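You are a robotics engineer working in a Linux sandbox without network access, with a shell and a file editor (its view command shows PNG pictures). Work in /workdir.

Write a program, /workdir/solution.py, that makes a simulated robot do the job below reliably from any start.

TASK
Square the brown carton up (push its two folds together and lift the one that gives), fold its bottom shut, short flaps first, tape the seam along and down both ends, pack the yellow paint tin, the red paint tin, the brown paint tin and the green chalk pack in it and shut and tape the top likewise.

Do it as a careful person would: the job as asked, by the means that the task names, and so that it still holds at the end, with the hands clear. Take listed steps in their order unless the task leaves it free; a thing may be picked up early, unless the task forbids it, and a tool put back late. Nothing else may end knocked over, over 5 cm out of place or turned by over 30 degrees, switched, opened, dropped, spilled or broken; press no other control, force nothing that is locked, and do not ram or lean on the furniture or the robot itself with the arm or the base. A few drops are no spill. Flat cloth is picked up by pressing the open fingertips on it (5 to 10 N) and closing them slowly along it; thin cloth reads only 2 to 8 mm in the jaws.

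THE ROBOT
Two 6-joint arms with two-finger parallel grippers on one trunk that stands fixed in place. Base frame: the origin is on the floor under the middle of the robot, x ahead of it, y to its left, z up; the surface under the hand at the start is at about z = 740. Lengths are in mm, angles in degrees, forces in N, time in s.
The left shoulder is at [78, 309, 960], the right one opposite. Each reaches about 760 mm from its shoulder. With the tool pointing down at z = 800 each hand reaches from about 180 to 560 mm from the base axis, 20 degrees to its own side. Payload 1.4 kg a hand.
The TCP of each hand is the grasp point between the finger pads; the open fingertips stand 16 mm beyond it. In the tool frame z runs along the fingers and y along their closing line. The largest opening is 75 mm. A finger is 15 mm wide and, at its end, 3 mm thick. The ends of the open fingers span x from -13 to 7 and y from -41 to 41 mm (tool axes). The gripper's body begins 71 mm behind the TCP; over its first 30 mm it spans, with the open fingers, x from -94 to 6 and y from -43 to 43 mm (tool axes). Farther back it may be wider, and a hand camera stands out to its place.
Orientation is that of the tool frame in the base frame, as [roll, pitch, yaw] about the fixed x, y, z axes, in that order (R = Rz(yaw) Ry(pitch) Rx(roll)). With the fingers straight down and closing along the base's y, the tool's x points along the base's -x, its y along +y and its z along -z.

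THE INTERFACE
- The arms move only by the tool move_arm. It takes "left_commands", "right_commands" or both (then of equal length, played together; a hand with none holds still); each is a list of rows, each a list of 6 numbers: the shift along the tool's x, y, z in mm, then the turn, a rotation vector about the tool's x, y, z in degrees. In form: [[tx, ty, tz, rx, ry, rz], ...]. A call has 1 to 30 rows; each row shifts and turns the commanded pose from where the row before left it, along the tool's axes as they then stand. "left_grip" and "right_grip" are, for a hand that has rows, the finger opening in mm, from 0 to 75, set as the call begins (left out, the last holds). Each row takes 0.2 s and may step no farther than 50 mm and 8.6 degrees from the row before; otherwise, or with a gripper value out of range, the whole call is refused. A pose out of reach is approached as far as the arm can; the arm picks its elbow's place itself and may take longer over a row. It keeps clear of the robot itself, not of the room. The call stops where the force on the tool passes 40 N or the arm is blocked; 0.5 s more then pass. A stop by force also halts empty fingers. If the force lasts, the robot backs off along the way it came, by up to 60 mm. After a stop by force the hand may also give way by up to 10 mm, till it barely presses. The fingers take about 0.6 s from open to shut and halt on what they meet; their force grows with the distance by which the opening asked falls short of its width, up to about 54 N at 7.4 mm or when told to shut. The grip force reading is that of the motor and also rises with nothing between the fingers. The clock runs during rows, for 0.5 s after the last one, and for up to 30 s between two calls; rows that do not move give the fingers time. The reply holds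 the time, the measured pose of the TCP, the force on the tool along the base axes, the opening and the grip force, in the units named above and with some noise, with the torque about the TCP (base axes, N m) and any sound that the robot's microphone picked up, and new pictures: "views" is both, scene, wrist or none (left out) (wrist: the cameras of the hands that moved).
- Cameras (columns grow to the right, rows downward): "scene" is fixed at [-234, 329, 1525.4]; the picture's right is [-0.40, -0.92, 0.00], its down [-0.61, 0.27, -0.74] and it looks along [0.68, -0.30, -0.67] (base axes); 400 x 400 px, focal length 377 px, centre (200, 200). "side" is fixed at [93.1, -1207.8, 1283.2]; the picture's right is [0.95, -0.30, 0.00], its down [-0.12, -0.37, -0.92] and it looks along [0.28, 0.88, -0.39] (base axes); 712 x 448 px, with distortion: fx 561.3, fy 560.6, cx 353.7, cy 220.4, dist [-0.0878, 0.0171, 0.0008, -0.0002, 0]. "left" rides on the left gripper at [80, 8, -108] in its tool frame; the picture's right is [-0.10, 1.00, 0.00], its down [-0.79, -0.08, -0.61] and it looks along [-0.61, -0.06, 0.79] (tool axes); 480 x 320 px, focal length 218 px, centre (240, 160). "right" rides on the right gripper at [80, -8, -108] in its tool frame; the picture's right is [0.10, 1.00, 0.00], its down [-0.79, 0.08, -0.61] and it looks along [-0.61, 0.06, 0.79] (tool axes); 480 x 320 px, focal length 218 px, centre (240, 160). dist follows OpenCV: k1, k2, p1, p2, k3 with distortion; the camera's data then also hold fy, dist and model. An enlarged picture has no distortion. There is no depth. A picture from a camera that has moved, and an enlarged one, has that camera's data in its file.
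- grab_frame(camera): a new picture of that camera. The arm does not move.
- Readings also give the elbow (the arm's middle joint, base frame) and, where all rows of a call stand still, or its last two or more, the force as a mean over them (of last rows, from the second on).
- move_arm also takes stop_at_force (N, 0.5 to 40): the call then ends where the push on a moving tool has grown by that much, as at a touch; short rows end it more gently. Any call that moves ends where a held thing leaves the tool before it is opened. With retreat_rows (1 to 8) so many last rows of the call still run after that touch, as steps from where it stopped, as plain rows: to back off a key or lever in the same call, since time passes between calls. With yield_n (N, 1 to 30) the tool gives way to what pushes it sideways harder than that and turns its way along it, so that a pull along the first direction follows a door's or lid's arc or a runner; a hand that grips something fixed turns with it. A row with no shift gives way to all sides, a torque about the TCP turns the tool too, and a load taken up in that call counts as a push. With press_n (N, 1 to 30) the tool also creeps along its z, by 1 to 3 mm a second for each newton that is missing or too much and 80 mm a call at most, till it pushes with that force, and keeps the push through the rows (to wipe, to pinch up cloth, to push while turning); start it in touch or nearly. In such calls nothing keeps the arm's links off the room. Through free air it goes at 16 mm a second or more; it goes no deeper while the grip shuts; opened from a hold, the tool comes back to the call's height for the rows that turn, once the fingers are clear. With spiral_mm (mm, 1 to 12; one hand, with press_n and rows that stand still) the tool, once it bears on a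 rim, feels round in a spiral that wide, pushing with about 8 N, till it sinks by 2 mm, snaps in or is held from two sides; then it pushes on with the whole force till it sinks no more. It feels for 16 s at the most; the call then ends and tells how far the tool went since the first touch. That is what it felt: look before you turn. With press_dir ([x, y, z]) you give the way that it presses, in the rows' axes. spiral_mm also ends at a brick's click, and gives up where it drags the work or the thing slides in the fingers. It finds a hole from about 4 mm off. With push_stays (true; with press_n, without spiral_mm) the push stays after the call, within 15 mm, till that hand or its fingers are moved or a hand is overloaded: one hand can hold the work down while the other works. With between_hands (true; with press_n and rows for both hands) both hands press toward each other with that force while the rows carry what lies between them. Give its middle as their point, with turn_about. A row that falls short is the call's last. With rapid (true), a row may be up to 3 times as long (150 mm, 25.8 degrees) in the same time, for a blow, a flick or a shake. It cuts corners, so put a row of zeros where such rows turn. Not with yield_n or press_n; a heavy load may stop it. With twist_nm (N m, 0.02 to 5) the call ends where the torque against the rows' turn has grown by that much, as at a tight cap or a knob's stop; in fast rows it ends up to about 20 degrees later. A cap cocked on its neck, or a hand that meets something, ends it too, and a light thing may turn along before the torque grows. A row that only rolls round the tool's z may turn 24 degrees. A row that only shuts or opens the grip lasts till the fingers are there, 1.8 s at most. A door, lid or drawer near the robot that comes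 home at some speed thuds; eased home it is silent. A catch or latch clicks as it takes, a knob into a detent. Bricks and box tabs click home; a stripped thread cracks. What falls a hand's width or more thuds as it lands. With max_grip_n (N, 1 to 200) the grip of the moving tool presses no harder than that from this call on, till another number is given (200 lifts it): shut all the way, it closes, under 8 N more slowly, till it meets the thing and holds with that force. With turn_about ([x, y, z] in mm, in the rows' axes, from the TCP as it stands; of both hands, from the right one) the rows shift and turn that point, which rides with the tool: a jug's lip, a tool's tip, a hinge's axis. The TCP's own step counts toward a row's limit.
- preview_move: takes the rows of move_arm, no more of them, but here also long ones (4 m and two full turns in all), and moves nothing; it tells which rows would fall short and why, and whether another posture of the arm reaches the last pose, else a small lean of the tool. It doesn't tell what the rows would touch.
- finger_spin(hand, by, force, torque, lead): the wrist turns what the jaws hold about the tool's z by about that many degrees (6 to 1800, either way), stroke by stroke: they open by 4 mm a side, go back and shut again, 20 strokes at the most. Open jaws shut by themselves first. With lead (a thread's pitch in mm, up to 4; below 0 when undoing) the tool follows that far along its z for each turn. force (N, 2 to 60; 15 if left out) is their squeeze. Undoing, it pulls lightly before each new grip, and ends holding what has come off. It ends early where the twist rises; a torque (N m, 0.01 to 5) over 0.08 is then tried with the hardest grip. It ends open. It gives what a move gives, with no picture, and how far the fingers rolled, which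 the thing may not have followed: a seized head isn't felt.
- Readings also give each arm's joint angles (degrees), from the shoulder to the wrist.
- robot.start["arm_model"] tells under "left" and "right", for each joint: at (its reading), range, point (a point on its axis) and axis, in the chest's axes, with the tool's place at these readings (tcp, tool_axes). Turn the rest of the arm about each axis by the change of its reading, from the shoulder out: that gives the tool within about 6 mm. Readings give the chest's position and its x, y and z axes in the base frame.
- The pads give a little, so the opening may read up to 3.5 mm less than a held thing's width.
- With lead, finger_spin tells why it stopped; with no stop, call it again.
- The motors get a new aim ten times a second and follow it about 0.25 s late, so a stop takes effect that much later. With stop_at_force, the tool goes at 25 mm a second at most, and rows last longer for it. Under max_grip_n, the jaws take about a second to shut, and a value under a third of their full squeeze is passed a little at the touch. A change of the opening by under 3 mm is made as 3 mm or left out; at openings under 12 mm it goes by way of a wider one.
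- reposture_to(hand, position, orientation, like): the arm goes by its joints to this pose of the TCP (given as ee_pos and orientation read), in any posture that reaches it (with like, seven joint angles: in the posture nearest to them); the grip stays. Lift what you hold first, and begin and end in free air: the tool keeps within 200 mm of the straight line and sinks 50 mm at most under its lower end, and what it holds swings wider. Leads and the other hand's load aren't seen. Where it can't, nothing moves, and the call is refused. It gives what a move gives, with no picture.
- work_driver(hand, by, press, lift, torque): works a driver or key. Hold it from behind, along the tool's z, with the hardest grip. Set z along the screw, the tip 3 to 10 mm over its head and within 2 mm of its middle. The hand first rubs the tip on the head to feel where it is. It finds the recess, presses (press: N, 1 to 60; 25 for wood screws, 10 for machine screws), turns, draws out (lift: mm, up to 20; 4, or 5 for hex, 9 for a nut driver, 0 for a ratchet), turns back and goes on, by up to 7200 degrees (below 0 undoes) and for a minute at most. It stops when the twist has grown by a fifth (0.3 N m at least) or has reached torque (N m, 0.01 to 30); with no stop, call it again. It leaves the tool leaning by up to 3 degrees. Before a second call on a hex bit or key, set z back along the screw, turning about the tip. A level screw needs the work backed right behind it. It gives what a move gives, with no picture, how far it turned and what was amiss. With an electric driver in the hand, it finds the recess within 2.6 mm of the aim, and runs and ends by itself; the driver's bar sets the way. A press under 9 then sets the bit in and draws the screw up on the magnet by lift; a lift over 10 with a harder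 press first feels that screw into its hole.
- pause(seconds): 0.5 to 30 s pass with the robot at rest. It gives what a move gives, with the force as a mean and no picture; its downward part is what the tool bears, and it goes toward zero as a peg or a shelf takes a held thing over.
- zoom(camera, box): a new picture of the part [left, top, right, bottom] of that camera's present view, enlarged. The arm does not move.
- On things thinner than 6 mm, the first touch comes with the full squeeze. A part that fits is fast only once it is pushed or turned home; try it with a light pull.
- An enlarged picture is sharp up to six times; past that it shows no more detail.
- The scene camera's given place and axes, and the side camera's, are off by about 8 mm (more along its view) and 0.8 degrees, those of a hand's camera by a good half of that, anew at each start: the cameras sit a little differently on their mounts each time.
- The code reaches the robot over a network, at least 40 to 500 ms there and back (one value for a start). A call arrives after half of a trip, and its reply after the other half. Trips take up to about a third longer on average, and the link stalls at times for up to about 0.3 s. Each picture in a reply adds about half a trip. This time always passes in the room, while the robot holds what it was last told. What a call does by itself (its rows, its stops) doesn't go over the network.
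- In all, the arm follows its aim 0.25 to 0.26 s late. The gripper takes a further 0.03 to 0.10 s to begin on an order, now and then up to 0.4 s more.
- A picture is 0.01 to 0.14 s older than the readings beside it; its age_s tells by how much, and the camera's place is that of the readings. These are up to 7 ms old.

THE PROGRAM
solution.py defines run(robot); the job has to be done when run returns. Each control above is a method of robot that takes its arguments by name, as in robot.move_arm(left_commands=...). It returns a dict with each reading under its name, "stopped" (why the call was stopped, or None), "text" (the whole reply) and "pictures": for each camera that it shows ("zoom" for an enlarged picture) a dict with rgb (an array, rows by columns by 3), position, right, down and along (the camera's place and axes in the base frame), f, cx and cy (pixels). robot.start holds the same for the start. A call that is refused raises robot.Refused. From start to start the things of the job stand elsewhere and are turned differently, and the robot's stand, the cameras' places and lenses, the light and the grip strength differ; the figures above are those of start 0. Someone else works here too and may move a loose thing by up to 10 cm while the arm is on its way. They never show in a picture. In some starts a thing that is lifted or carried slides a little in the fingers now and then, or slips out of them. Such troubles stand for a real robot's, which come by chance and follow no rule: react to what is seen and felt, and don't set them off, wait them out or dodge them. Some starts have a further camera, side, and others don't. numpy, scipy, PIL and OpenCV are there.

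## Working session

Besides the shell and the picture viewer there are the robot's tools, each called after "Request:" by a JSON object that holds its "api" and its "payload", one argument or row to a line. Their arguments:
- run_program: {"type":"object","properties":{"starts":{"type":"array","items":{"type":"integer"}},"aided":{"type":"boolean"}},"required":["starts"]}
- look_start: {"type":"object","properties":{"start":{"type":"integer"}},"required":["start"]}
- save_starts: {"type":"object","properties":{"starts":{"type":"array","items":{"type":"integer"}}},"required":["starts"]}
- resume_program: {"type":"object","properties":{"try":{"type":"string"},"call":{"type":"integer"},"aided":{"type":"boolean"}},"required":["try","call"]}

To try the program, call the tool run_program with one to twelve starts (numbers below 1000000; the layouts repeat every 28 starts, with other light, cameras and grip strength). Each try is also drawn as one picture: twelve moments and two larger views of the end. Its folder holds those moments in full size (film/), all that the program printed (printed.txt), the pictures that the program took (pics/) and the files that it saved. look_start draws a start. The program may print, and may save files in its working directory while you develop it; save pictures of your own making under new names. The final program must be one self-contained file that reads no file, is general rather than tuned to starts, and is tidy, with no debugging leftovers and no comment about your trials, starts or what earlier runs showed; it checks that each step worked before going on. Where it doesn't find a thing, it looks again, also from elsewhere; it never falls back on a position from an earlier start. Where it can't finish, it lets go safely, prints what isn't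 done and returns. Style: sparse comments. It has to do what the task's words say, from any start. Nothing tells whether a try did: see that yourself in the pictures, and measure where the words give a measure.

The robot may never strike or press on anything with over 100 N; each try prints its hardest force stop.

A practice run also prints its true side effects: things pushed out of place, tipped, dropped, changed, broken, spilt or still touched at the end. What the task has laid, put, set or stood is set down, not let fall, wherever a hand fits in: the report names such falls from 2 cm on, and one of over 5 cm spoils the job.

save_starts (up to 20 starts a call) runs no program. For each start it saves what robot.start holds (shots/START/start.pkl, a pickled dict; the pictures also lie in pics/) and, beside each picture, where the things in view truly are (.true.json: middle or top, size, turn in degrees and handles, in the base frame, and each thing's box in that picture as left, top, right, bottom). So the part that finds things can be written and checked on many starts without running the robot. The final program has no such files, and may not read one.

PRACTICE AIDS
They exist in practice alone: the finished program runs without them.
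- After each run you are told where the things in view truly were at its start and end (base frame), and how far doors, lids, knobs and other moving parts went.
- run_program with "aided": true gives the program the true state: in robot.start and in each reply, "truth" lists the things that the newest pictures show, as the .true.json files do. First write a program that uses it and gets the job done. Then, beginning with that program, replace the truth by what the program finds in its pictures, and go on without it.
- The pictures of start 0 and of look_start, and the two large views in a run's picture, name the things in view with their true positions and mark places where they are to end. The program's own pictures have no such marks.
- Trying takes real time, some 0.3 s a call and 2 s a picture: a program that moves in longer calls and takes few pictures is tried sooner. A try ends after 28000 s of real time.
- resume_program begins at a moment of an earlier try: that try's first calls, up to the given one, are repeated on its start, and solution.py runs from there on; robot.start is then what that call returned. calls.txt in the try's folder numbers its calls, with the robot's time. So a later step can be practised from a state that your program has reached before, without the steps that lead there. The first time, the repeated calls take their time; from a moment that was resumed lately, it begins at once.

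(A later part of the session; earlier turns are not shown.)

View /workdir/scratch/a.png

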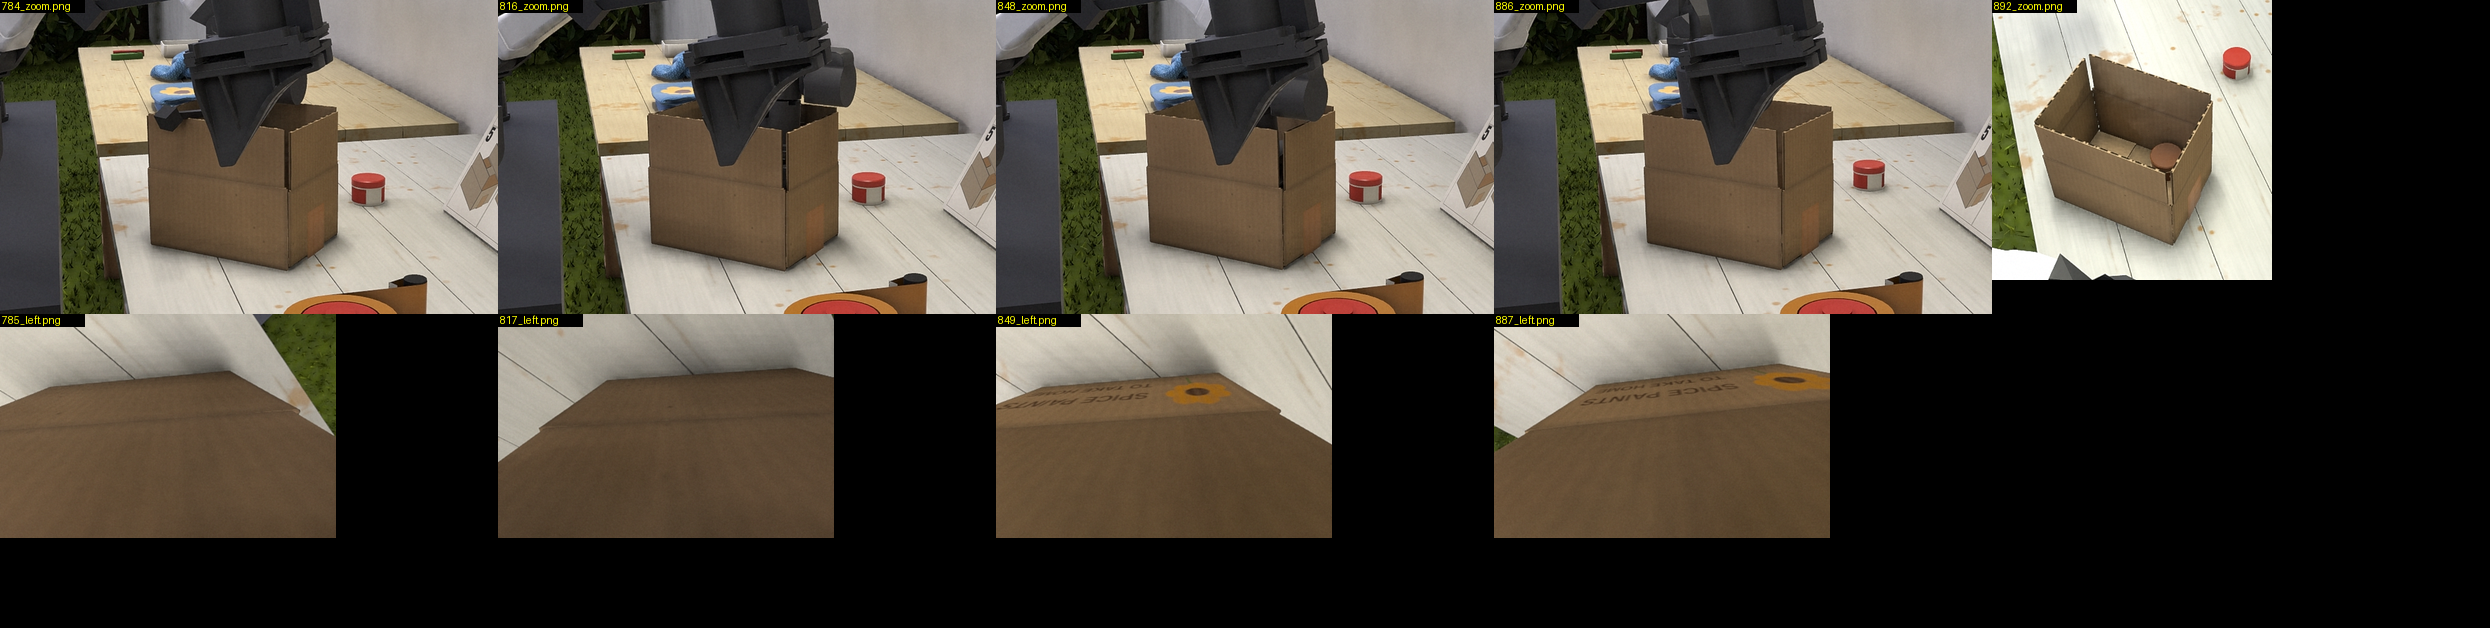

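```bash
cd /workdir; ls; ls src dev tools scratch | head -150; wc -l src/*.py dev/lib*.py dev/dev.py; cat src/10_base.py
```

```text
__pycache__
dev
pics
runs
scratch
shots
solution.py
src
start0
tools
dev:
dev.py
e1.py
e10.py
e11.py
e12.py
e13.py
e14.py
e15.py
e2.py
e3.py
e4.py
e5.py
e6.py
e7.py
e8.py
e9.py
f1.py
f10.py
f11.py
f2.py
f3.py
f4.py
f5.py
f6.py
f7.py
f8.py
f9.py
g1.py
g2.py
g3.py
g4.py
g5.py
g6.py
h1.py
h2.py
h3.py
h4.py
h5.py
kin.py
lib0.py
lib1.py
lib2.py
lib3.py
lib4.py

scratch:
a.png
b.png
c.png
k1.py
k2.py
k3.py
k4.py
k5.py
k6.py
k7.py
k8.py
t.py

src:
10_base.py

tools:
b.sh
calfit.py
calfit2.py
geo.py
mont.py
over.py
tops.py
ut.py
v.sh
  359 src/10_base.py
   60 dev/lib0.py
   56 dev/lib1.py
  101 dev/lib2.py
   48 dev/lib3.py
   63 dev/lib4.py
   77 dev/dev.py
  764 total
import cv2
import numpy as np
from scipy.ndimage import map_coordinates
from scipy.optimize import least_squares, minimize
from scipy.spatial.transform import Rotation

TABLE = 740.0
SIDE = {'left': 1, 'right': -1}
LIMITS = np.array([[-148, 173], [-88, 118], [37, 175], [-88, 88], [2, 178], [-118, 118]], float)
STIFFNESS = np.array([80, 80, 80, 10.5, 10.5, 10])
DOWN = np.diag([-1.0, 1.0, -1.0])
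TIP = np.array([0.0, 0.0, 16.0])
UP = np.array([0.0, 0.0, 1.0])


class Trouble(Exception):
    pass


def V(*a):
    return np.array(a, float)


def unit(v):
    return v / np.linalg.norm(v, axis=-1, keepdims=True)


def sin(a):
    return np.sin(np.radians(a))


def cos(a):
    return np.cos(np.radians(a))


def atan(y, x):
    return np.degrees(np.arctan2(y, x))


def wrap(a, period=360):
    return (a + period / 2) % period - period / 2


def Rx(a):
    return np.array([[1, 0, 0], [0, cos(a), -sin(a)], [0, sin(a), cos(a)]])


def Ry(a):
    return np.array([[cos(a), 0, sin(a)], [0, 1, 0], [-sin(a), 0, cos(a)]])


def Rz(a):
    return np.array([[cos(a), -sin(a), 0], [sin(a), cos(a), 0], [0, 0, 1]])


def turn(vector):
    return cv2.Rodrigues(np.radians(np.array(vector, float)))[0]


def rotvec(R):
    return Rotation.from_matrix(R).as_rotvec(degrees=True)


class Pose:
    """A frame, with the force (N) and moment (N m) that a hand is to exert there."""

    def __init__(self, p, R=np.eye(3), wrench=np.zeros(6)):
        self.p, self.R, self.wrench = np.array(p, float), R, wrench

    def __matmul__(self, other):
        return Pose(self.p + self.R @ other.p, self.R @ other.R)

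    def __call__(self, *point):
        return np.asarray(point[0] if len(point) == 1 else point, float) @ self.R.T + self.p

    def inverse(self):
        return Pose(-self.R.T @ self.p, self.R.T)

    def moved(self, *by):
        return Pose(self.p + (by[0] if len(by) == 1 else V(*by)), self.R, self.wrench)

    def pushing(self, force, at=TIP):
        force = np.asarray(force, float)
        return Pose(self.p, self.R, self.wrench + np.r_[force, np.cross(self.R @ at / 1000, force)])

    def toward(self, other, t):
        return Pose(self.p + t * (other.p - self.p), turn(t * rotvec(other.R @ self.R.T)) @ self.R,
                    self.wrench + t * (other.wrench - self.wrench))


def place(point, R, at=TIP):
    return Pose(point - R @ np.asarray(at, float), R)


# ---------------------------------------------------------------- arms

def chain(side, q):
    s = SIDE[side]
    base = V(60, 300 * s, 960)
    R = Rz(-s * q[0])
    points, axes = [base, base + 20 * R[:, 0]], [-s * UP] + [R[:, 1]] * 3
    for angle, link in zip(q[1:4], ((0, 0, 264), (-60, 0, 245), (0, 0, 74))):
        R = R @ Ry(angle)
        points.append(points[-1] + R @ link)
    axes.append(-s * R[:, 0])
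    R = R @ Rx(-s * (q[4] - 90)) @ Rz(-s * q[5])
    points.append(points[-1])
    axes.append(-s * R[:, 2])
    return Pose(points[-1] + R @ (44, 0, 166.3), R), np.array(points), np.array(axes)


def fk(side, q):
    return chain(side, q)[0]


def ik(side, pose):
    s = SIDE[side]
    wrist = pose(-44, 0, -166.3) - V(60, 300 * s, 960)
    bearing = atan(wrist[1], wrist[0])
    M = Rz(-bearing) @ pose.R
    yaw = -np.degrees(np.arcsin(np.clip(M[1, 2], -1, 1)))
    pitch = wrap(atan(M[0, 2], M[2, 2]) - 120) + 120
    N = Rx(-yaw) @ Ry(-pitch) @ M
    x, y = np.hypot(*wrist[:2]) - 20 - 74 * sin(pitch), wrist[2] - 74 * cos(pitch)
    upper, fore = 264, np.hypot(60, 245)
    c = (x * x + y * y - upper ** 2 - fore ** 2) / (2 * upper * fore)
    bend = np.degrees(np.arccos(np.clip(c, -1, 1)))
    shoulder = atan(x, y) - atan(fore * sin(bend), upper + fore * cos(bend))
    elbow = bend + 13.76 - 200 * max(0, c - 1)
    return V(-s * bearing, shoulder, elbow, pitch - shoulder - elbow, 90 - s * yaw, -s * atan(N[1, 0], N[0, 0]))


def torques(side, q, wrench):
    tool, points, axes = chain(side, q)
    return (axes * (np.cross((tool.p - points) / 1000, wrench[:3]) + wrench[3:])).sum(1)


def slack(q):
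    return float(np.minimum(q - LIMITS[:, 0], LIMITS[:, 1] - q).min())


FINGER = np.array([[0, 2, 11, 6], [-2, 3, -2, 8], [-7, 5, -18, 12], [-10, 8, -36, 16], [-45, 4, -46, 14],
                   [-72, 4, -54, 12], [-90, 4, -58, 8], [-4, 17, -57, 12]], float)
PALM = np.array([[x, y, -76, 20] for x in (-14, -44, -74) for y in (-23, 23)] +
                [[-44, 0, z, 32] for z in (-110, -140, -170)] +
                [[x, 0, -120, 8] for x in (0, 20, 40, 60)] + [[87, 0, -114, 20]], float)


def hand_balls(width):
    finger = FINGER + (0, width / 2, 0, 0)
    return np.vstack([finger, finger * (1, -1, 1, 1), PALM])


def balls(side, q, hand):
    """The hand and the arm as rows of centre and radius."""
    tool, p, axes = chain(side, q)
    out = SIDE[side] * axes[4]
    arm = [p[4] + 40 * out, p[4] + 68 * out, (p[3] + p[4]) / 2 + 55 * out, p[3]]
    arm += [p[2] + k * (p[3] - p[2]) for k in (0, 0.25, 0.5, 0.75)]
    return np.c_[np.vstack([tool(hand[:, :3]), arm]), np.r_[hand[:, 3], 32, 32, 25, 42, 60, 55, 50, 45]]


class Block:
    def __init__(self, pose, *half):
        self.pose, self.half = pose, V(*half)

    def gap(self, balls):
        d = np.abs((balls[:, :3] - self.pose.p) @ self.pose.R) - self.half
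        return (np.linalg.norm(np.maximum(d, 0), axis=1) + np.minimum(d.max(1), 0) - balls[:, 3]).min()


def gap_between(a, b):
    return (np.linalg.norm(a[:, None, :3] - b[None, :, :3], axis=2) - a[:, None, 3] - b[None, :, 3]).min()


def find_way(start, goal, gap, room=25):
    """Joint postures from start to goal that keep clear, by two random trees grown toward each other."""
    ends = [(q, min(gap(q) - 3, room)) for q in (start, goal)]

    def free(a, b):
        n = int(np.abs(b - a).max() / 2.5) + 1
        for k in np.random.default_rng(n).permutation(n):
            q = a + (b - a) * (k + 1) / n
            if gap(q) < min([room] + [g + max(0, np.abs(q - e).max() - 8) for e, g in ends]):
                return False
        return True

    if free(start, goal):
        return [goal]
    rng = np.random.default_rng(0)
    trees = [[[start]], [[goal]]]
    for i in range(1500):
        own, other = trees[i % 2], trees[1 - i % 2]
        aim = np.clip(start + (goal - start) * rng.random() + rng.normal(0, 15 + i / 20, 6), *(LIMITS + (4, -4)).T)
        near = min(own, key=lambda way: np.linalg.norm(way[-1] - aim))
        q = near[-1] + (aim - near[-1]) * min(1, 35 / np.linalg.norm(aim - near[-1]))
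        if not free(near[-1], q):
            continue
        own.append(near + [q])
        link = min(other, key=lambda way: np.linalg.norm(way[-1] - q))
        if free(q, link[-1]):
            rest = (own[-1] + link[::-1])[::1 - 2 * (i % 2)]
            way = [start]
            while len(rest) > 1:
                rest = rest[next(k for k in range(len(rest) - 1, 0, -1) if k == 1 or free(rest[0], rest[k])):]
                way.append(rest[0])
            return way[1:]
    raise Trouble('no clear way for the arm')


class Arm:
    def __init__(self, side, reply):
        self.side = side
        self.offset, self.base, self.tool = np.zeros(6), np.zeros(3), np.zeros(3)
        self.friction = V(0.5, 0.55, 0.5, 0.3, 0.3, 0.3)
        self.load, self.held = None, np.zeros((0, 4))
        self.read(reply)
        self.reset()

    def read(self, reply):
        h = self.side
        R = Rotation.from_euler('xyz', reply[h + '_orientation'], degrees=True).as_matrix()
        self.reading = Pose(reply[h + '_ee_pos'], R)
        self.q = ik(h, self.reading)
        self.force = np.array(reply.get(h + '_mean force', reply[h + '_contact_force']), float)
        self.width = reply[h + '_gripper_width']

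    def reset(self):
        self.command, self.aim = self.reading, self.pose
        self.q_aim, self.heading, self.bias = self.q, np.zeros(6), np.zeros(6)

    def true(self, q):
        pose = fk(self.side, q + self.offset)
        return Pose(pose(self.tool) + self.base, pose.R)

    @property
    def pose(self):
        return self.true(self.q)

    def joints(self, pose):
        return ik(self.side, Pose(pose(-self.tool) - self.base, pose.R)) - self.offset

    def steer(self, pose):
        """The command that makes the soft joints rest at this pose under its wrench, their load and friction."""
        if self.load:
            pose = pose.pushing(self.load[0] * UP, self.load[1])
        q = self.joints(pose)
        self.worst = min(getattr(self, 'worst', (99,)), (slack(q), *q.round()))  #DEV
        if slack(q) < -15:
            raise Trouble('out of reach')
        q = np.clip(q, *LIMITS.T)
        self.heading = np.clip(self.heading + (q - self.q_aim) / 0.3, -1, 1)
        self.bias = self.bias * np.exp(-np.abs(q - self.q_aim).max() / 30)
        self.q_aim = q
        q = q + self.bias + self.heading * self.friction + np.degrees(torques(self.side, q, pose.wrench) / STIFFNESS)
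        return fk(self.side, np.clip(q, *LIMITS.T))

    def trim(self):
        error = self.q_aim - self.q
        wrong = np.abs(error) > 0.06
        self.heading = np.where(wrong & (self.heading * np.sign(error) < 0.6), 0.6 * np.sign(error), self.heading)
        self.bias = np.clip(self.bias + wrong * error, -2.5, 2.5)

    def row(self, command):
        step = self.command.inverse() @ command
        self.command = command
        return np.r_[step.p, rotvec(step.R)]


class Body:
    def __init__(self, robot):
        self.robot, self.reply = robot, robot.start
        self.arms = {h: Arm(h, robot.start) for h in SIDE}
        self.left, self.right = self.arms['left'], self.arms['right']
        self.blocks = {}

    def take(self, reply):
        self.reply = reply
        for arm in self.arms.values():
            arm.read(reply)
        return reply

    def move(self, left=None, right=None, step=30.0, swing=6.0, rest=0, **options):
        """Leads the hands through their poses in step. Returns False if the call was stopped."""
        ways = {h: list(w) if isinstance(w, (list, tuple)) else [w]
                for h, w in (('left', left), ('right', right)) if w is not None}
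        for h in SIDE:
            if h + '_grip' in options:
                ways.setdefault(h, [self.arms[h].aim])
        commands = {h: [] for h in ways}
        for i in range(max(map(len, ways.values()))):
            legs = {h: (self.arms[h].aim, w[min(i, len(w) - 1)]) for h, w in ways.items()}
            n = int(np.ceil(max(max(np.linalg.norm(b.p - a.p) / step, np.linalg.norm(rotvec(b.R @ a.R.T)) / swing,
                                    np.linalg.norm((b.wrench - a.wrench)[:3]) / 3, 1) for a, b in legs.values())))
            for h, (a, b) in legs.items():
                commands[h] += [self.arms[h].steer(a.toward(b, k / n)) for k in range(1, n + 1)]
                self.arms[h].aim = b
        return self.send(commands, rest, **options)

    def gap(self, side, width=None, ignore=()):
        """How far a posture keeps from the table, the things and the other arm."""
        arm, other = self.arms[side], self.arms['left' if side == 'right' else 'right']
        hand = np.vstack([hand_balls(arm.width if width is None else width), arm.held])
        shift = np.r_[arm.base, 0]
        others = balls(other.side, other.q + other.offset, np.vstack([hand_balls(other.width), other.held]))
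        blocks = [block for name, block in self.blocks.items() if name not in ignore]

        def gap(q):
            own = balls(side, q + arm.offset, hand) + shift
            found = [(own[:, 2] - own[:, 3]).min() - TABLE] + [block.gap(own) for block in blocks]
            return min(found + ([] if 'arm' in ignore else [gap_between(own, others) - 10]))
        return gap

    def travel(self, side, pose, grip=None, ignore=(), **options):
        arm = self.arms[side]
        goal = np.clip(arm.joints(pose), *LIMITS.T)
        way = [arm.q_aim] + find_way(arm.q_aim, goal, self.gap(side, max(arm.width, grip or 0), ignore))
        poses = []
        for a, b in zip(way, way[1:]):
            n = int(max(np.abs(b - a).max() / 7, np.linalg.norm(arm.true(b).p - arm.true(a).p) / 40)) + 1
            poses += [arm.true(a + (b - a) * k / n) for k in range(1, n + 1)]
        if grip is not None:
            options[side + '_grip'] = grip
        return self.move(**{side: poses}, step=48, swing=8.3, **options)

    def settle(self, *hands, within=0.7):
        """Takes out what the joints fall short of their aim in free air."""
        for _ in range(5):
            arms = [a for a in map(self.arms.get, hands) if np.linalg.norm(a.pose.p - a.aim.p) > within]
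            if not arms:
                break
            for arm in arms:
                arm.trim()
            self.move(**{arm.side: arm.aim for arm in arms})

    def send(self, commands, rest=0, **options):
        rows = {h: [] for h in commands}
        for poses in zip(*commands.values()):
            starts = [self.arms[h].command for h in commands]
            n = int(np.ceil(max(max(np.linalg.norm(b.p - a.p) / 49, np.linalg.norm(rotvec(b.R @ a.R.T)) / 8.4, 1)
                                for a, b in zip(starts, poses))))
            for h, a, b in zip(commands, starts, poses):
                rows[h] += [self.arms[h].row(a.toward(b, k / n)).tolist() for k in range(1, n + 1)]
        for h in rows:
            rows[h] += [[0.0] * 6] * rest
        count = len(next(iter(rows.values())))
        views = options.pop('views', None)
        for i in range(0, count, 30):
            if views and i + 30 >= count:
                options['views'] = views
            reply = self.take(self.robot.move_arm(**{h + '_commands': r[i:i + 30] for h, r in rows.items()}, **options))
            short = [text for key, text in reply.items() if 'out of reach' in key]
            if short: print('SHORT', self.robot.n, short)  #DEV
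            if reply['stopped'] or any('other arm' in text for text in short):
                print('STOP', reply['stopped'])  #DEV
                for h in rows:
                    self.arms[h].reset()
                return False
        return True
```

```bash
cd /workdir; cat dev/dev.py dev/lib2.py dev/lib3.py dev/lib4.py; cat tools/b.sh tools/v.sh
```

```text
import pickle, os, copy
np.set_printoptions(precision=1, suppress=True, linewidth=200)
CAL6={'right':dict(offset=V(-0.34,0.21,0.34,1.38,-0.88,1.85),tool=V(2.5,-1,0),base=V(12.29,-2.78,-2.29)),
      'left':dict(offset=V(-0.4,-0.81,1.12,-1.98,0.08,-2.24),tool=V(6,1,-1),base=V(-5.69,1.11,0.51))}
class Counter:
    def __init__(s,robot,n=0): s._r=robot; s.n=n; s.start=robot.start; s.Refused=robot.Refused
    def __getattr__(s,k):
        f=getattr(s._r,k)
        def g(**kw):
            r=f(**kw); s.n+=1; return r
        return g
def dump(o):
    if isinstance(o,Pose): return ('POSE',o.p,o.R,o.wrench)
    if isinstance(o,dict): return {k:dump(v) for k,v in o.items()}
    return o
def undump(o):
    if isinstance(o,tuple) and len(o)==4 and isinstance(o[0],str) and o[0]=='POSE': return Pose(*o[1:])
    if isinstance(o,dict): return {k:undump(v) for k,v in o.items()}
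    return o
class Dev(Body):
    def __init__(s,robot,state=None,cal=CAL6):
        super().__init__(Counter(robot,state[1] if state else 0)); s.states={}; s.keep={}; s.jlog=[]; s.top=911.5
        for h,a in s.arms.items(): a.__dict__.update(cal[h]); a.reset()
        if state:
            s.states={k:v for k,v in pickle.load(open(f'/workdir/runs/{state[0]}/states.pkl','rb')).items() if k<=state[1]}
            st=undump(s.states[max(s.states)]); s.keep=st['keep']
            for h,a in s.arms.items(): a.__dict__.update(st[h])
    def send(s,commands,rest=0,say=False,tr=False,**o):
        ok=super().send(commands,rest,**o)
        s.states[s.robot.n]=dump(dict(keep=dict(s.keep),**{h:dict(a.__dict__) for h,a in s.arms.items()})); pickle.dump(s.states,open('states.pkl','wb'))
        for h in commands:
            a=s.arms[h]; w=a.__dict__.pop('worst',(99,))
            if w[0]<1: print('  LIMIT',s.robot.n,h,V(*w))
            s.jlog.append((h,a.q-a.q_aim,a.heading,a.aim.wrench))
            if say: print(' ',s.robot.n,h[0],'p',a.pose.p,'err',a.pose.p-a.aim.p,'rot',rotvec(a.pose.R@a.aim.R.T),'F',a.force,'w',a.width)
        g=gap_between(*[balls(h,a.q,np.vstack([hand_balls(a.width),a.held])) for h,a in s.arms.items()])
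        if g<15: print('  NEAR',s.robot.n,round(g))
        for l in s.reply['text'].split('\n'):
            if 'heard' in l and l!='heard: rip': print('  ',s.robot.n,l)
        pickle.dump(s.jlog,open('jlog.pkl','wb'))
        if tr: s.truth()
        return ok
    def truth(s,cams=('side',),say=True):
        s.th=getattr(s,'th',{}); o={}; s.fresh=set()
        for c in cams:
            for t in s.robot.grab_frame(camera=c).get('truth',[]):
                n=t['name'].replace('brown carton ',''); s.th[n]=t; s.fresh.add(n)
                if 'now' in t:
                    if n in('left wall','right wall'): o['th']=f"th={t['now']:.0f}"
                    elif 'flap' in n and abs(t['now'])>2.5: o[n]=''.join(w[0] for w in n.replace('back','k').split()[:2])+f"={t['now']:.0f}"
                elif n in('inside','red tape gun'): pass
                elif n in('brown carton',): o[n]=f"{n[:5]}{[int(x) for x in t.get('centre',t.get('top'))]}y{t['yaw']:.0f}t{t.get('tilt','')}"
                elif 'tin' not in n and 'chalk' not in n and 'leaflet' not in n: o[n]=str(t)
        if say: print('  T',s.robot.n,*sorted(o.values()))
        return s.th
    def carton(s,say=False):
        t=s.truth(('side','scene'),say); g=lambda n: V(*t[n]['centre'])
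        s.blocks.update({n:Block(Pose(x['centre'],Rz(x['yaw'])),*V(*x['size'])/2) for n,x in t.items() if 'tin' in n or 'chalk' in n or 'gun' in n})
        F=s.fresh; f=g('brown carton')
        if 'left wall' in F and 'right wall' in F: c=(g('right wall')+g('left wall'))/2; u=unit(g('right wall')-g('left wall')); n=unit(c-f)
        elif 'back wall' in F: c=(g('back wall')+f)/2; n=unit(g('back wall')-f); u=unit(g('right wall')-c) if 'right wall' in F else unit(c-g('left wall'))
        else:
            k='right wall' if 'right wall' in F else 'left wall'; u=Rz(t['brown carton']['yaw'])[:,0]; d=g(k)-f; u=u*np.sign(d@u)*(1 if k[0]=='r' else -1); n=unit(d-u*(d@u)); c=f+n*71.7
        n=unit(n-u*(n@u))
        return Pose(c,np.c_[u,np.cross(n,u),n])
    def zoom(s,cam,P,half):
        pic=s.robot.start['pictures'].get(cam) or pickle.load(open('/workdir/shots/6/start.pkl','rb'))['pictures'][cam]
        d=P-pic['position']; z=d@pic['along']; u=V(pic['cx']+pic['f']*(d@pic['right'])/z,pic['cy']+pic['f']*(d@pic['down'])/z)
        H,W=pic['rgb'].shape[:2]; hy=half*pic['f']/z; hx=hy*W/H
        return s.robot.zoom(camera=cam,box=[int(max(0,u[0]-hx)),int(max(0,u[1]-hy)),int(min(W,u[0]+hx)),int(min(H,u[1]+hy))])
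def upper(b,say=True):
    B=b.carton(say); s=np.sign(B.R[2,1]); yaw=atan(B.R[1,0],B.R[0,0]); yaw=wrap(yaw+70,180)-70
    W=Pose(B(0,s*50.5,0),Rz(yaw)); 
    if say: print('  W',W.p,round(yaw,1),'tilt',round(float(np.degrees(np.arccos(min(1,abs(B.R[2,1]))))),1))
    return W
def hand(heading,tilt): return Rz(heading)@Ry(-tilt)@DOWN
def pinch(s,along,beta,flip,bend=0,depth=54):
    d=V(0,-s*sin(bend),cos(bend)); y=V(0,cos(bend),s*sin(bend))*flip; t=V(1,0,0)
    z=-(d*cos(beta)+t*sin(beta))
    return Pose(V(along,s*71.7,0)+d*depth,np.c_[np.cross(y,z),y,z])
def yawof(W): return atan(W.R[1,0],W.R[0,0])
def hold(b,side,W,s=-1,beta=45):
    k=SIDE[side]; G=pinch(s,-50*k,-beta*k,k); g=W@G
    b.travel(side,g@Pose((0,0,-65)),60); b.move(**{side:g},step=15); b.move(**{side:[g]*3,side+'_grip':0},say=1)
    return G
def letgo(b,side):
    g=b.arms[side].aim
    b.move(**{side:[g]*2,side+'_grip':40}); b.move(**{side:g@Pose((0,0,-70))})


def fold_short(b,side,G,e,a0=0,deep=168):
    s=-SIDE[side]; other='left' if side=='right' else 'right'; arm,holder=b.arms[side],b.arms[other]
    held=holder.aim; W0=held@G.inverse(); yaw=yawof(W0); W0=Pose((*W0.p[:2],b.top),Rz(yaw)); PT=V(-3,0,16)
    def box(): return W0.moved(*(holder.pose.p-held.p)[:2],0)
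    nrm=lambda a: W0.R@V(s*cos(a),0,sin(a))
    rot=lambda a: hand(yaw+90+s*np.interp(a,[0,60],[78,88]),np.interp(a,[0,90,130,165],[35,30,20,5]))
    off=lambda a: nrm(a)*(3.5+10*abs(nrm(a)@rot(a)[:,0]))
    def tip(a,out=0,F=0):
        r=np.interp(a,[0,90,140],[58,54,50])
        p=V(s*100,e,-3.5)+V(-s*sin(a),0,cos(a))*r
        return place(box()(p)+off(a)+nrm(a)*out,rot(a),PT).pushing(-F*nrm(a))
    b.travel(side,tip(a0,30),0); b.settle(side)
    a=a0; F=2.5; hist=[]
    for i in range(20):
        g=min(a+20,deep)
        b.move(**{side:tip(g,0,F),other:held.pushing(F*nrm(g)*V(1,1,0),V(0,0,0))},step=12)
        p=box().inverse()(arm.pose(PT)-off(g))-V(s*100,0,-3.5); a=wrap(atan(-s*p[0],p[2])-90)+90
        lag=(arm.pose(PT)-arm.aim(PT))@nrm(g); print('   g %.0f a %.0f r %.0f F %.1f lag %.1f'%(g,a,np.hypot(p[0],p[2]),F,lag),box().p-W0.p,end=''); b.truth()
        F=np.clip(F+0.2*lag,0,12)
        hist.append(a)
        if a>deep-4 or (a>150 and F>6 and a-hist[-2]<3) or (F>11 and a-hist[-3]<3): break
    b.zoom('side',W0.p,250)
    b.move(**{side:[tip(a) for a in (150,135,120,100,85)]+[tip(85).moved(0,0,90)],other:held},step=15); upper(b); b.zoom('side',W0.p,250)

def held_at(b,side,s=-1):
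    W=upper(b); c=V(*b.th['brown carton' if s<0 else 'back wall']['centre']); W=Pose((*(c-s*W.R[:,1]*71.7)[:2],b.top),W.R); b.blocks['box']=Block(W.moved(0,0,-50),108,80,122)
    return W.inverse()@b.arms[side].pose
def fold_long(b,W,a0=0,deep=88):
    yaw=yawof(W); PT=V(-3,0,16); S={'left':1,'right':-1}
    nrm=lambda s,a: W.R@V(0,s*cos(a),sin(a))
    def tip(h,a,out=0,F=0):
        s=S[h]; r=np.interp(a,[0,90],[56,46])
        p=V(-s*np.interp(a,[30,80],[0,15]),s*70,0)+V(0,-s*sin(a),cos(a))*r
        return place(W(p)+nrm(s,a)*(8+out),hand(yaw+90-s*80,np.interp(a,[0,60],[50,55])),PT).pushing(-F*nrm(s,a))
    for h in S: b.travel(h,tip(h,a0,30),0)
    b.settle(*S)
    a=a0; F=0; hist=[]
    for i in range(20):
        g=min(a+12,deep)
        b.move(**{h:tip(h,g,0,F) for h in S},step=12); A=[]; L=[]
        for h,s in S.items():
            arm=b.arms[h]; p=W.inverse()(arm.pose(PT)-8*nrm(s,g))-V(0,s*70,0); A.append(max(0,atan(-s*p[1],p[2]))); L.append((arm.pose(PT)-arm.aim(PT))@nrm(s,g))
        a=np.mean(A); print('   g %.0f F %.1f'%(g,F),V(*A),V(*L),end=''); b.truth()
        F=np.clip(F+0.2*np.mean(L),0,14); hist.append(a)
        if i%3==2: b.zoom('side',W.p,250)
        if a>deep-4 or (F>12 and a-hist[-3]<3): break
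    b.zoom('scene',W.p,200); b.zoom('side',W.p,250)
    b.move(**{h:[tip(h,a) for a in (70,55,45)]+[tip(h,45,20).moved(0,0,40)] for h in S},step=12); upper(b); b.zoom('side',W.p,250)
def block(b,W): b.blocks['box']=Block(W.moved(0,0,-50),108,80,122)
PT=V(-3,0,16)
def hinge(W,name):
    yaw,d,z={'front':(0,70,0),'right':(90,100,-3.5),'back':(180,70,0),'left':(270,100,-3.5)}[name]
    return W@Pose((0,0,z),Rz(yaw))@Pose((0,-d,0))
def push_flap(b,side,H,e,rot,a0,deep,F=2.5,hold=None,r=(58,54,50)):
    arm=b.arms[side]; holder=b.arms.get(hold); held=holder.aim if hold else None; p0=holder.pose.p if hold else None
    now=lambda: H.moved(*(holder.pose.p-p0)[:2],0) if hold else H
    nrm=lambda a: H.R@V(0,-cos(a),sin(a))
    off=lambda a: nrm(a)*(3.5+10*abs(nrm(a)@rot(a)[:,0])+3*abs(nrm(a)@rot(a)[:,1]))
    def tip(a,out=0,F=0):
        rr=np.interp(a,[0,90,140],r)
        return place(now()(e,rr*sin(a),rr*cos(a))+off(a)+nrm(a)*out,rot(a),PT).pushing(-F*nrm(a))
    b.travel(side,tip(a0,30),0,ignore=('box',) if a0>20 else ()); b.settle(side)
    a=a0; hist=[]
    for i in range(20):
        g=min(a+20,deep)
        b.move(**{side:tip(g,0,F)},**({hold:held.pushing(F*nrm(g)*V(1,1,0),V(0,0,0))} if hold else {}),step=12)
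        p=now().inverse()(arm.pose(PT)-off(g)); a=wrap(atan(p[1],p[2])-90)+90
        lag=(arm.pose(PT)-arm.aim(PT))@nrm(g); print('   g %.0f a %.0f r %.0f F %.1f lag %.1f'%(g,a,np.hypot(p[1],p[2]),F,lag),now().p-H.p,end=''); b.truth()
        F=np.clip(F+0.2*lag,0,12); hist.append(a)
        if a>deep-4 or (F>9 and i>2 and a-hist[-2]<3): break
    return tip
def roll_flap(b,W,s,beta=-65,deep=78,along=-80,a0=0,N=3,grip=True):
    G=lambda a: W@pinch(s,along,beta,1,a)
    def P(a):
        g=G(a); k=min(1,max(0,a)/25); h=W(along,s*71.7,0)
        g=g.pushing(-N*UP*min(1,a/10+.3),g.R.T@(h-g.p)); g.wrench=g.wrench+np.r_[0,0,0,W.R[:,0]*s*0.28*k]; return g
    if grip:
        b.travel('left',G(a0)@Pose((0,0,-50)),45); b.move(left=G(a0),step=15); b.move(left=[G(a0)]*3,left_grip=0,say=1,tr=1)
    for lo,hi in ((a0,30),(30,55),(55,deep)):
        b.move(left=[P(a) for a in np.linspace(lo,hi,7)[1:]],step=10,swing=4,say=1); upper(b)
    b.zoom('side',W.p,250)
    b.move(left=[P(a) for a in (70,60,50)]+[G(42)],step=10,swing=4)
    b.move(left=[b.left.aim]*2,left_grip=20); b.move(left=b.left.aim@Pose((0,0,-50)),tr=1); b.zoom('side',W.p,250)
def carry(b,W,W2,s=1):
    G=pinch(s,-30,-45,1); g=W@G
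    b.travel('left',g@Pose((0,0,-65)),60); b.move(left=g,step=15); b.move(left=[g]*3,left_grip=0,say=1)
    b.move(left=[g.moved(0,0,20),(W2@G).moved(0,0,20),W2@G],step=15,swing=4); letgo(b,'left')
ROLLER=V(105,-62,0); COM=V(-10,-10,0)
NAT=Pose((-85,-23,0),Ry(-25)@DOWN); REV=Pose((-82,-23,0),Ry(-15)@Rz(180)@DOWN)
def gun_truth(b):
    t=b.truth(('right','side'),False).get('red tape gun'); print('  gun',t and (t['centre'],t['yaw'],t['tilt']))
    if t: R=Rz(t['yaw']); return Pose(V(*t['centre'][:2],769)+R@V(36,8.5,0),R)
def take_gun(b,G,grasp):
    g=G@grasp; a=b.right
    b.travel('right',g.moved(0,0,70),55,ignore=('red tape gun',)); b.move(right=g,step=15); b.settle('right'); b.move(right=[g]*4,right_grip=0,say=1)
    gi=grasp.inverse(); a.load=(4.7,gi(COM)); a.held=np.c_[gi(GUN[:,:3]),GUN[:,3]]
    if not b.move(right=g.moved(0,0,50),step=15,say=1):
        a.load=None; a.held=np.zeros((0,4)); b.move(right=[g.moved(0,0,70)]*2,right_grip=55); take_gun(b,gun_truth(b),grasp)
def put_gun(b,G,grasp):
    g=G@grasp; a=b.right
    b.move(right=g.moved(0,0,8),step=15); b.settle('right'); b.move(right=g,step=4); a.load=None; a.held=np.zeros((0,4)); b.move(right=g,say=1)
    b.move(right=[g]*3,right_grip=55); b.move(right=g.moved(0,0,70))
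def gunpose(W,u,z,lean,n=0):
    R=W.R@Ry(-lean)@np.array([[0,1,0],[0,0,-1],[-1,0,0.]])
    return place(W(u,n,z),R,ROLLER)
def press(b,W,u=-65,tilt=35,N=12):
    P=lambda z,F=0: place(W(u,0,z),hand(yawof(W),tilt),V(5,0,16)).pushing(-F*UP)
    b.travel('left',P(80),75); b.settle('left'); b.move(left=P(42,3),step=10,say=1,tr=1)
    b.move(left=P(25,9),step=5,say=1,tr=1,left_grip=60); b.move(left=P(12,11),step=5,say=1,tr=1,left_grip=45); b.move(left=P(3,N),step=4,say=1,tr=1)
    return P

GUN=np.array([[28*cos(a),28*sin(a),0,32] for a in range(0,360,60)]+[[g,-23,0,20] for g in (-70,-100,-130,-160,-178)]+[[105,-62,0,26],[70,-45,0,26]],float)
class Roller:
    def __init__(s,b,W):
        s.b,s.W=b,W; s.shift,s.bias=b.keep.get('roller',(np.zeros(3),np.zeros(3)))
    def pose(s,p,a,lean,F):
        nrm=V(-sin(a),0,cos(a)); p=V(p[0],0,p[1])+s.shift+s.bias-nrm*F*1.0
        return (gunpose(s.W,p[0],p[2],lean,p[1])@REV).pushing(-F*(s.W.R@nrm),REV.inverse()(ROLLER))
    def at(s): return (s.W.inverse()@s.b.right.pose@REV.inverse())(ROLLER)
    def step(s,p,a,lean,F,learn=True,left=None):
        b=s.b; b.keep['roller']=(s.shift,s.bias); nrm=V(-sin(a),0,cos(a))
        b.move(right=s.pose(p,a,lean,F),left=left,step=6,swing=3)
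        e=s.at()+nrm*F*1.0-V(p[0],0,p[1])-s.shift
        print('    %d'%b.robot.n,V(*p),'l %.0f F %.1f e'%(lean,F),e,'shift',s.shift,'bias',s.bias,b.reply.get('heard',''))
        if np.abs(e).max()>25: raise Trouble('roller')
        if learn:
            s.shift=s.shift+nrm*(e@nrm)*(F>3); s.bias=s.bias-0.6*e; s.bias=s.bias-nrm*(s.bias@nrm)
        b.keep['roller']=(s.shift,s.bias); return e
    def corner(s,k,angles,lean,F=1.5):
        P=[s.pose((k*97-17.5*sin(a),-3.5+17.5*cos(a)),a,lean,F) for a in angles]
        s.b.move(right=P,step=4,swing=3); print('    corner',s.at()-s.shift)
def carry(b,W,W2,s=1,a=0,along=-30,beta=-45,lift=15):
    G=pinch(s,along,beta,1,a); g=W@G
    b.travel('left',g@Pose((0,0,-65)),50); b.move(left=g,step=15); b.move(left=[g]*3,left_grip=0,say=1)
    b.move(left=[g.moved(0,0,lift),(W2@G).moved(0,0,lift),W2@G],step=15,swing=4); letgo(b,'left')
import itertools
def squeeze(side,alpha,pitch,flip,at,half=103.5,out=0):
    s=SIDE[side]; t=V(0,sin(pitch),cos(pitch)); z=cos(alpha)*t+sin(alpha)*V(s,0,0); y=flip*s*np.cross(V(1,0,0),t)
    R=np.c_[np.cross(y,z),y,z]; edge=V(-13 if R[0,0]*s<0 else 7,0,16)
    return place(V(-s*(half+out),*at),R,edge),edge
def resting(x,y,yaw,ph,lift=0):
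    R=Rz(yaw)@Rx(-ph); C=V(*[[0,n,v] for n in (-73.5,73.5) for v in (54,-121.5)])
    return Pose((x,y,740+lift-(C@R.T)[:,2].min()),R)
def two_hands(b,way,opts,width=60,turnby=0,F=7):
    A=Pose((0,0,0),Rz(turnby)); half=73.5 if turnby else 103.5; G={}
    for h in SIDE:
        best=(-999,)
        for o in itertools.product(*opts):
            sc=99
            for B,out in [(B,0) for B in way]+[(way[0],30),(way[-1],30)]:
                q=b.arms[h].joints(B@A@squeeze(h,*o,half,out)[0]); sc=min(sc,slack(q))
                if sc<best[0]: break
                S=balls(h,q,hand_balls(width)); box=Block(B@Pose((0,0,-34)),103.5,73.5,88)
                sc=min(sc,((S[:,2]-S[:,3]).min()-740)/1.5,2*box.gap(S[np.r_[3:8,11:len(S)]]))
            best=max(best,(sc,o))
        print(h,best); G[h]=best[1]
    def P(h,B,out=0,F=0):
        g,e=squeeze(h,*G[h],half,out); return (B@A@g).pushing((B@A).R[:,0]*SIDE[h]*F,e)
    b.blocks['box']=Block(way[0]@Pose((0,0,-34)),103.5,73.5,88)
    for h in SIDE: b.travel(h,P(h,way[0],30),width)
    b.settle(*SIDE)
    b.move(**{h:[P(h,way[0],4),P(h,way[0],0,F)] for h in SIDE},step=8,say=1)
    b.move(**{h:[P(h,B,0,F) for B in way[:len(way)//2]] for h in SIDE},step=15,swing=4,say=1)
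    b.zoom('side',way[0].p,300); print(b.carton().p-way[len(way)//2-1].p)
    b.move(**{h:[P(h,B,0,F) for B in way[len(way)//2:]] for h in SIDE},step=15,swing=4,say=1)
    b.move(**{h:[P(h,way[-1],3),P(h,way[-1],30)] for h in SIDE},step=8,say=1,views='wrist')
    c=b.carton(True); print('landed',c.p-way[-1].p,c.R)
def wayof(a,z,lift=20,n=7):
    a,z=V(*a),V(*z); return [resting(*a)]+[resting(*(a+(z-a)*k),lift) for k in np.linspace(0,1,n)]+[resting(*z)]
def astride(side,gamma,pitch,at,width=75,half=103.5,out=0):
    s=SIDE[side]; t=V(0,sin(pitch),cos(pitch)); z=cos(gamma)*t+sin(gamma)*V(s,0,0); y=s*(sin(gamma)*t-cos(gamma)*V(s,0,0))
    edge=V(-3,s*width/2,16)
    return place(V(-s*(half+out),*at),np.c_[np.cross(y,z),y,z],edge),edge
PLAT=Block(Pose((20,0,860)),150,420,35)
def drag(b,W,W2,z=-25,F=8,flaps=True):
    way=[W.toward(W2,k) for k in np.linspace(0,1,5)]; G={}
    box=lambda W: Block(W.moved(0,0,(740+W.p[2]+71*flaps)/2-W.p[2]),103.5,73.5,(W.p[2]+71*flaps-740)/2)
    def P(h,o,B,out=0,F=0):
        g,e=astride(h,*o,(0,z),0,out=out+2); return (B@g).pushing(B.R[:,0]*SIDE[h]*F,e)
    for h in SIDE:
        best=(-999,)
        for o in itertools.product((35,45,55,65),range(110,221,15)):
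            sc=99
            for B,out in [(B,0) for B in way]+[(way[0],25),(way[-1],25)]:
                q=b.arms[h].joints(P(h,o,B,out)); sc=min(sc,slack(q))
                if sc<best[0]: break
                S=balls(h,q,hand_balls(0))
                sc=min(sc,((S[:,2]-S[:,3]).min()-740)/1.5,1.5*box(B).gap(S[np.r_[3:8,11:len(S)]]),PLAT.gap(S))
            best=max(best,(sc,o))
        print(h,best); G[h]=best[1]
    b.blocks['box']=box(W); b.blocks['platform']=PLAT
    for h in SIDE: b.travel(h,P(h,G[h],W,25),0)
    b.settle(*SIDE)
    b.move(**{h:[P(h,G[h],W,4),P(h,G[h],W,0,F)] for h in SIDE},step=8)
    b.move(**{h:[P(h,G[h],B,0,F) for B in way] for h in SIDE},step=15,swing=4,say=1)
    b.move(**{h:[P(h,G[h],W2,3),P(h,G[h],W2,25)] for h in SIDE},step=8); b.blocks['box']=box(W2)
def home(b,*hands):
    for h in hands or SIDE: b.travel(h,Pose((380,340*SIDE[h],980),hand(0,10)))
#!/bin/bash
cd /workdir; cat src/10_base.py dev/dev.py "$@" > solution.py; python3 -m py_compile solution.py
#!/bin/bash
# v.sh cols scale pattern... : montage from the newest run (or $D)
cd /workdir; rm -f scratch/a.png; D=${D:-$(ls -dt runs/*/|head -1)}; c=$1; s=$2; shift 2; F=(); for p in "$@"; do F+=($(eval ls $D/pics/$p.png)); done
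python3 tools/mont.py scratch/a.png $c $s "${F[@]}"
```

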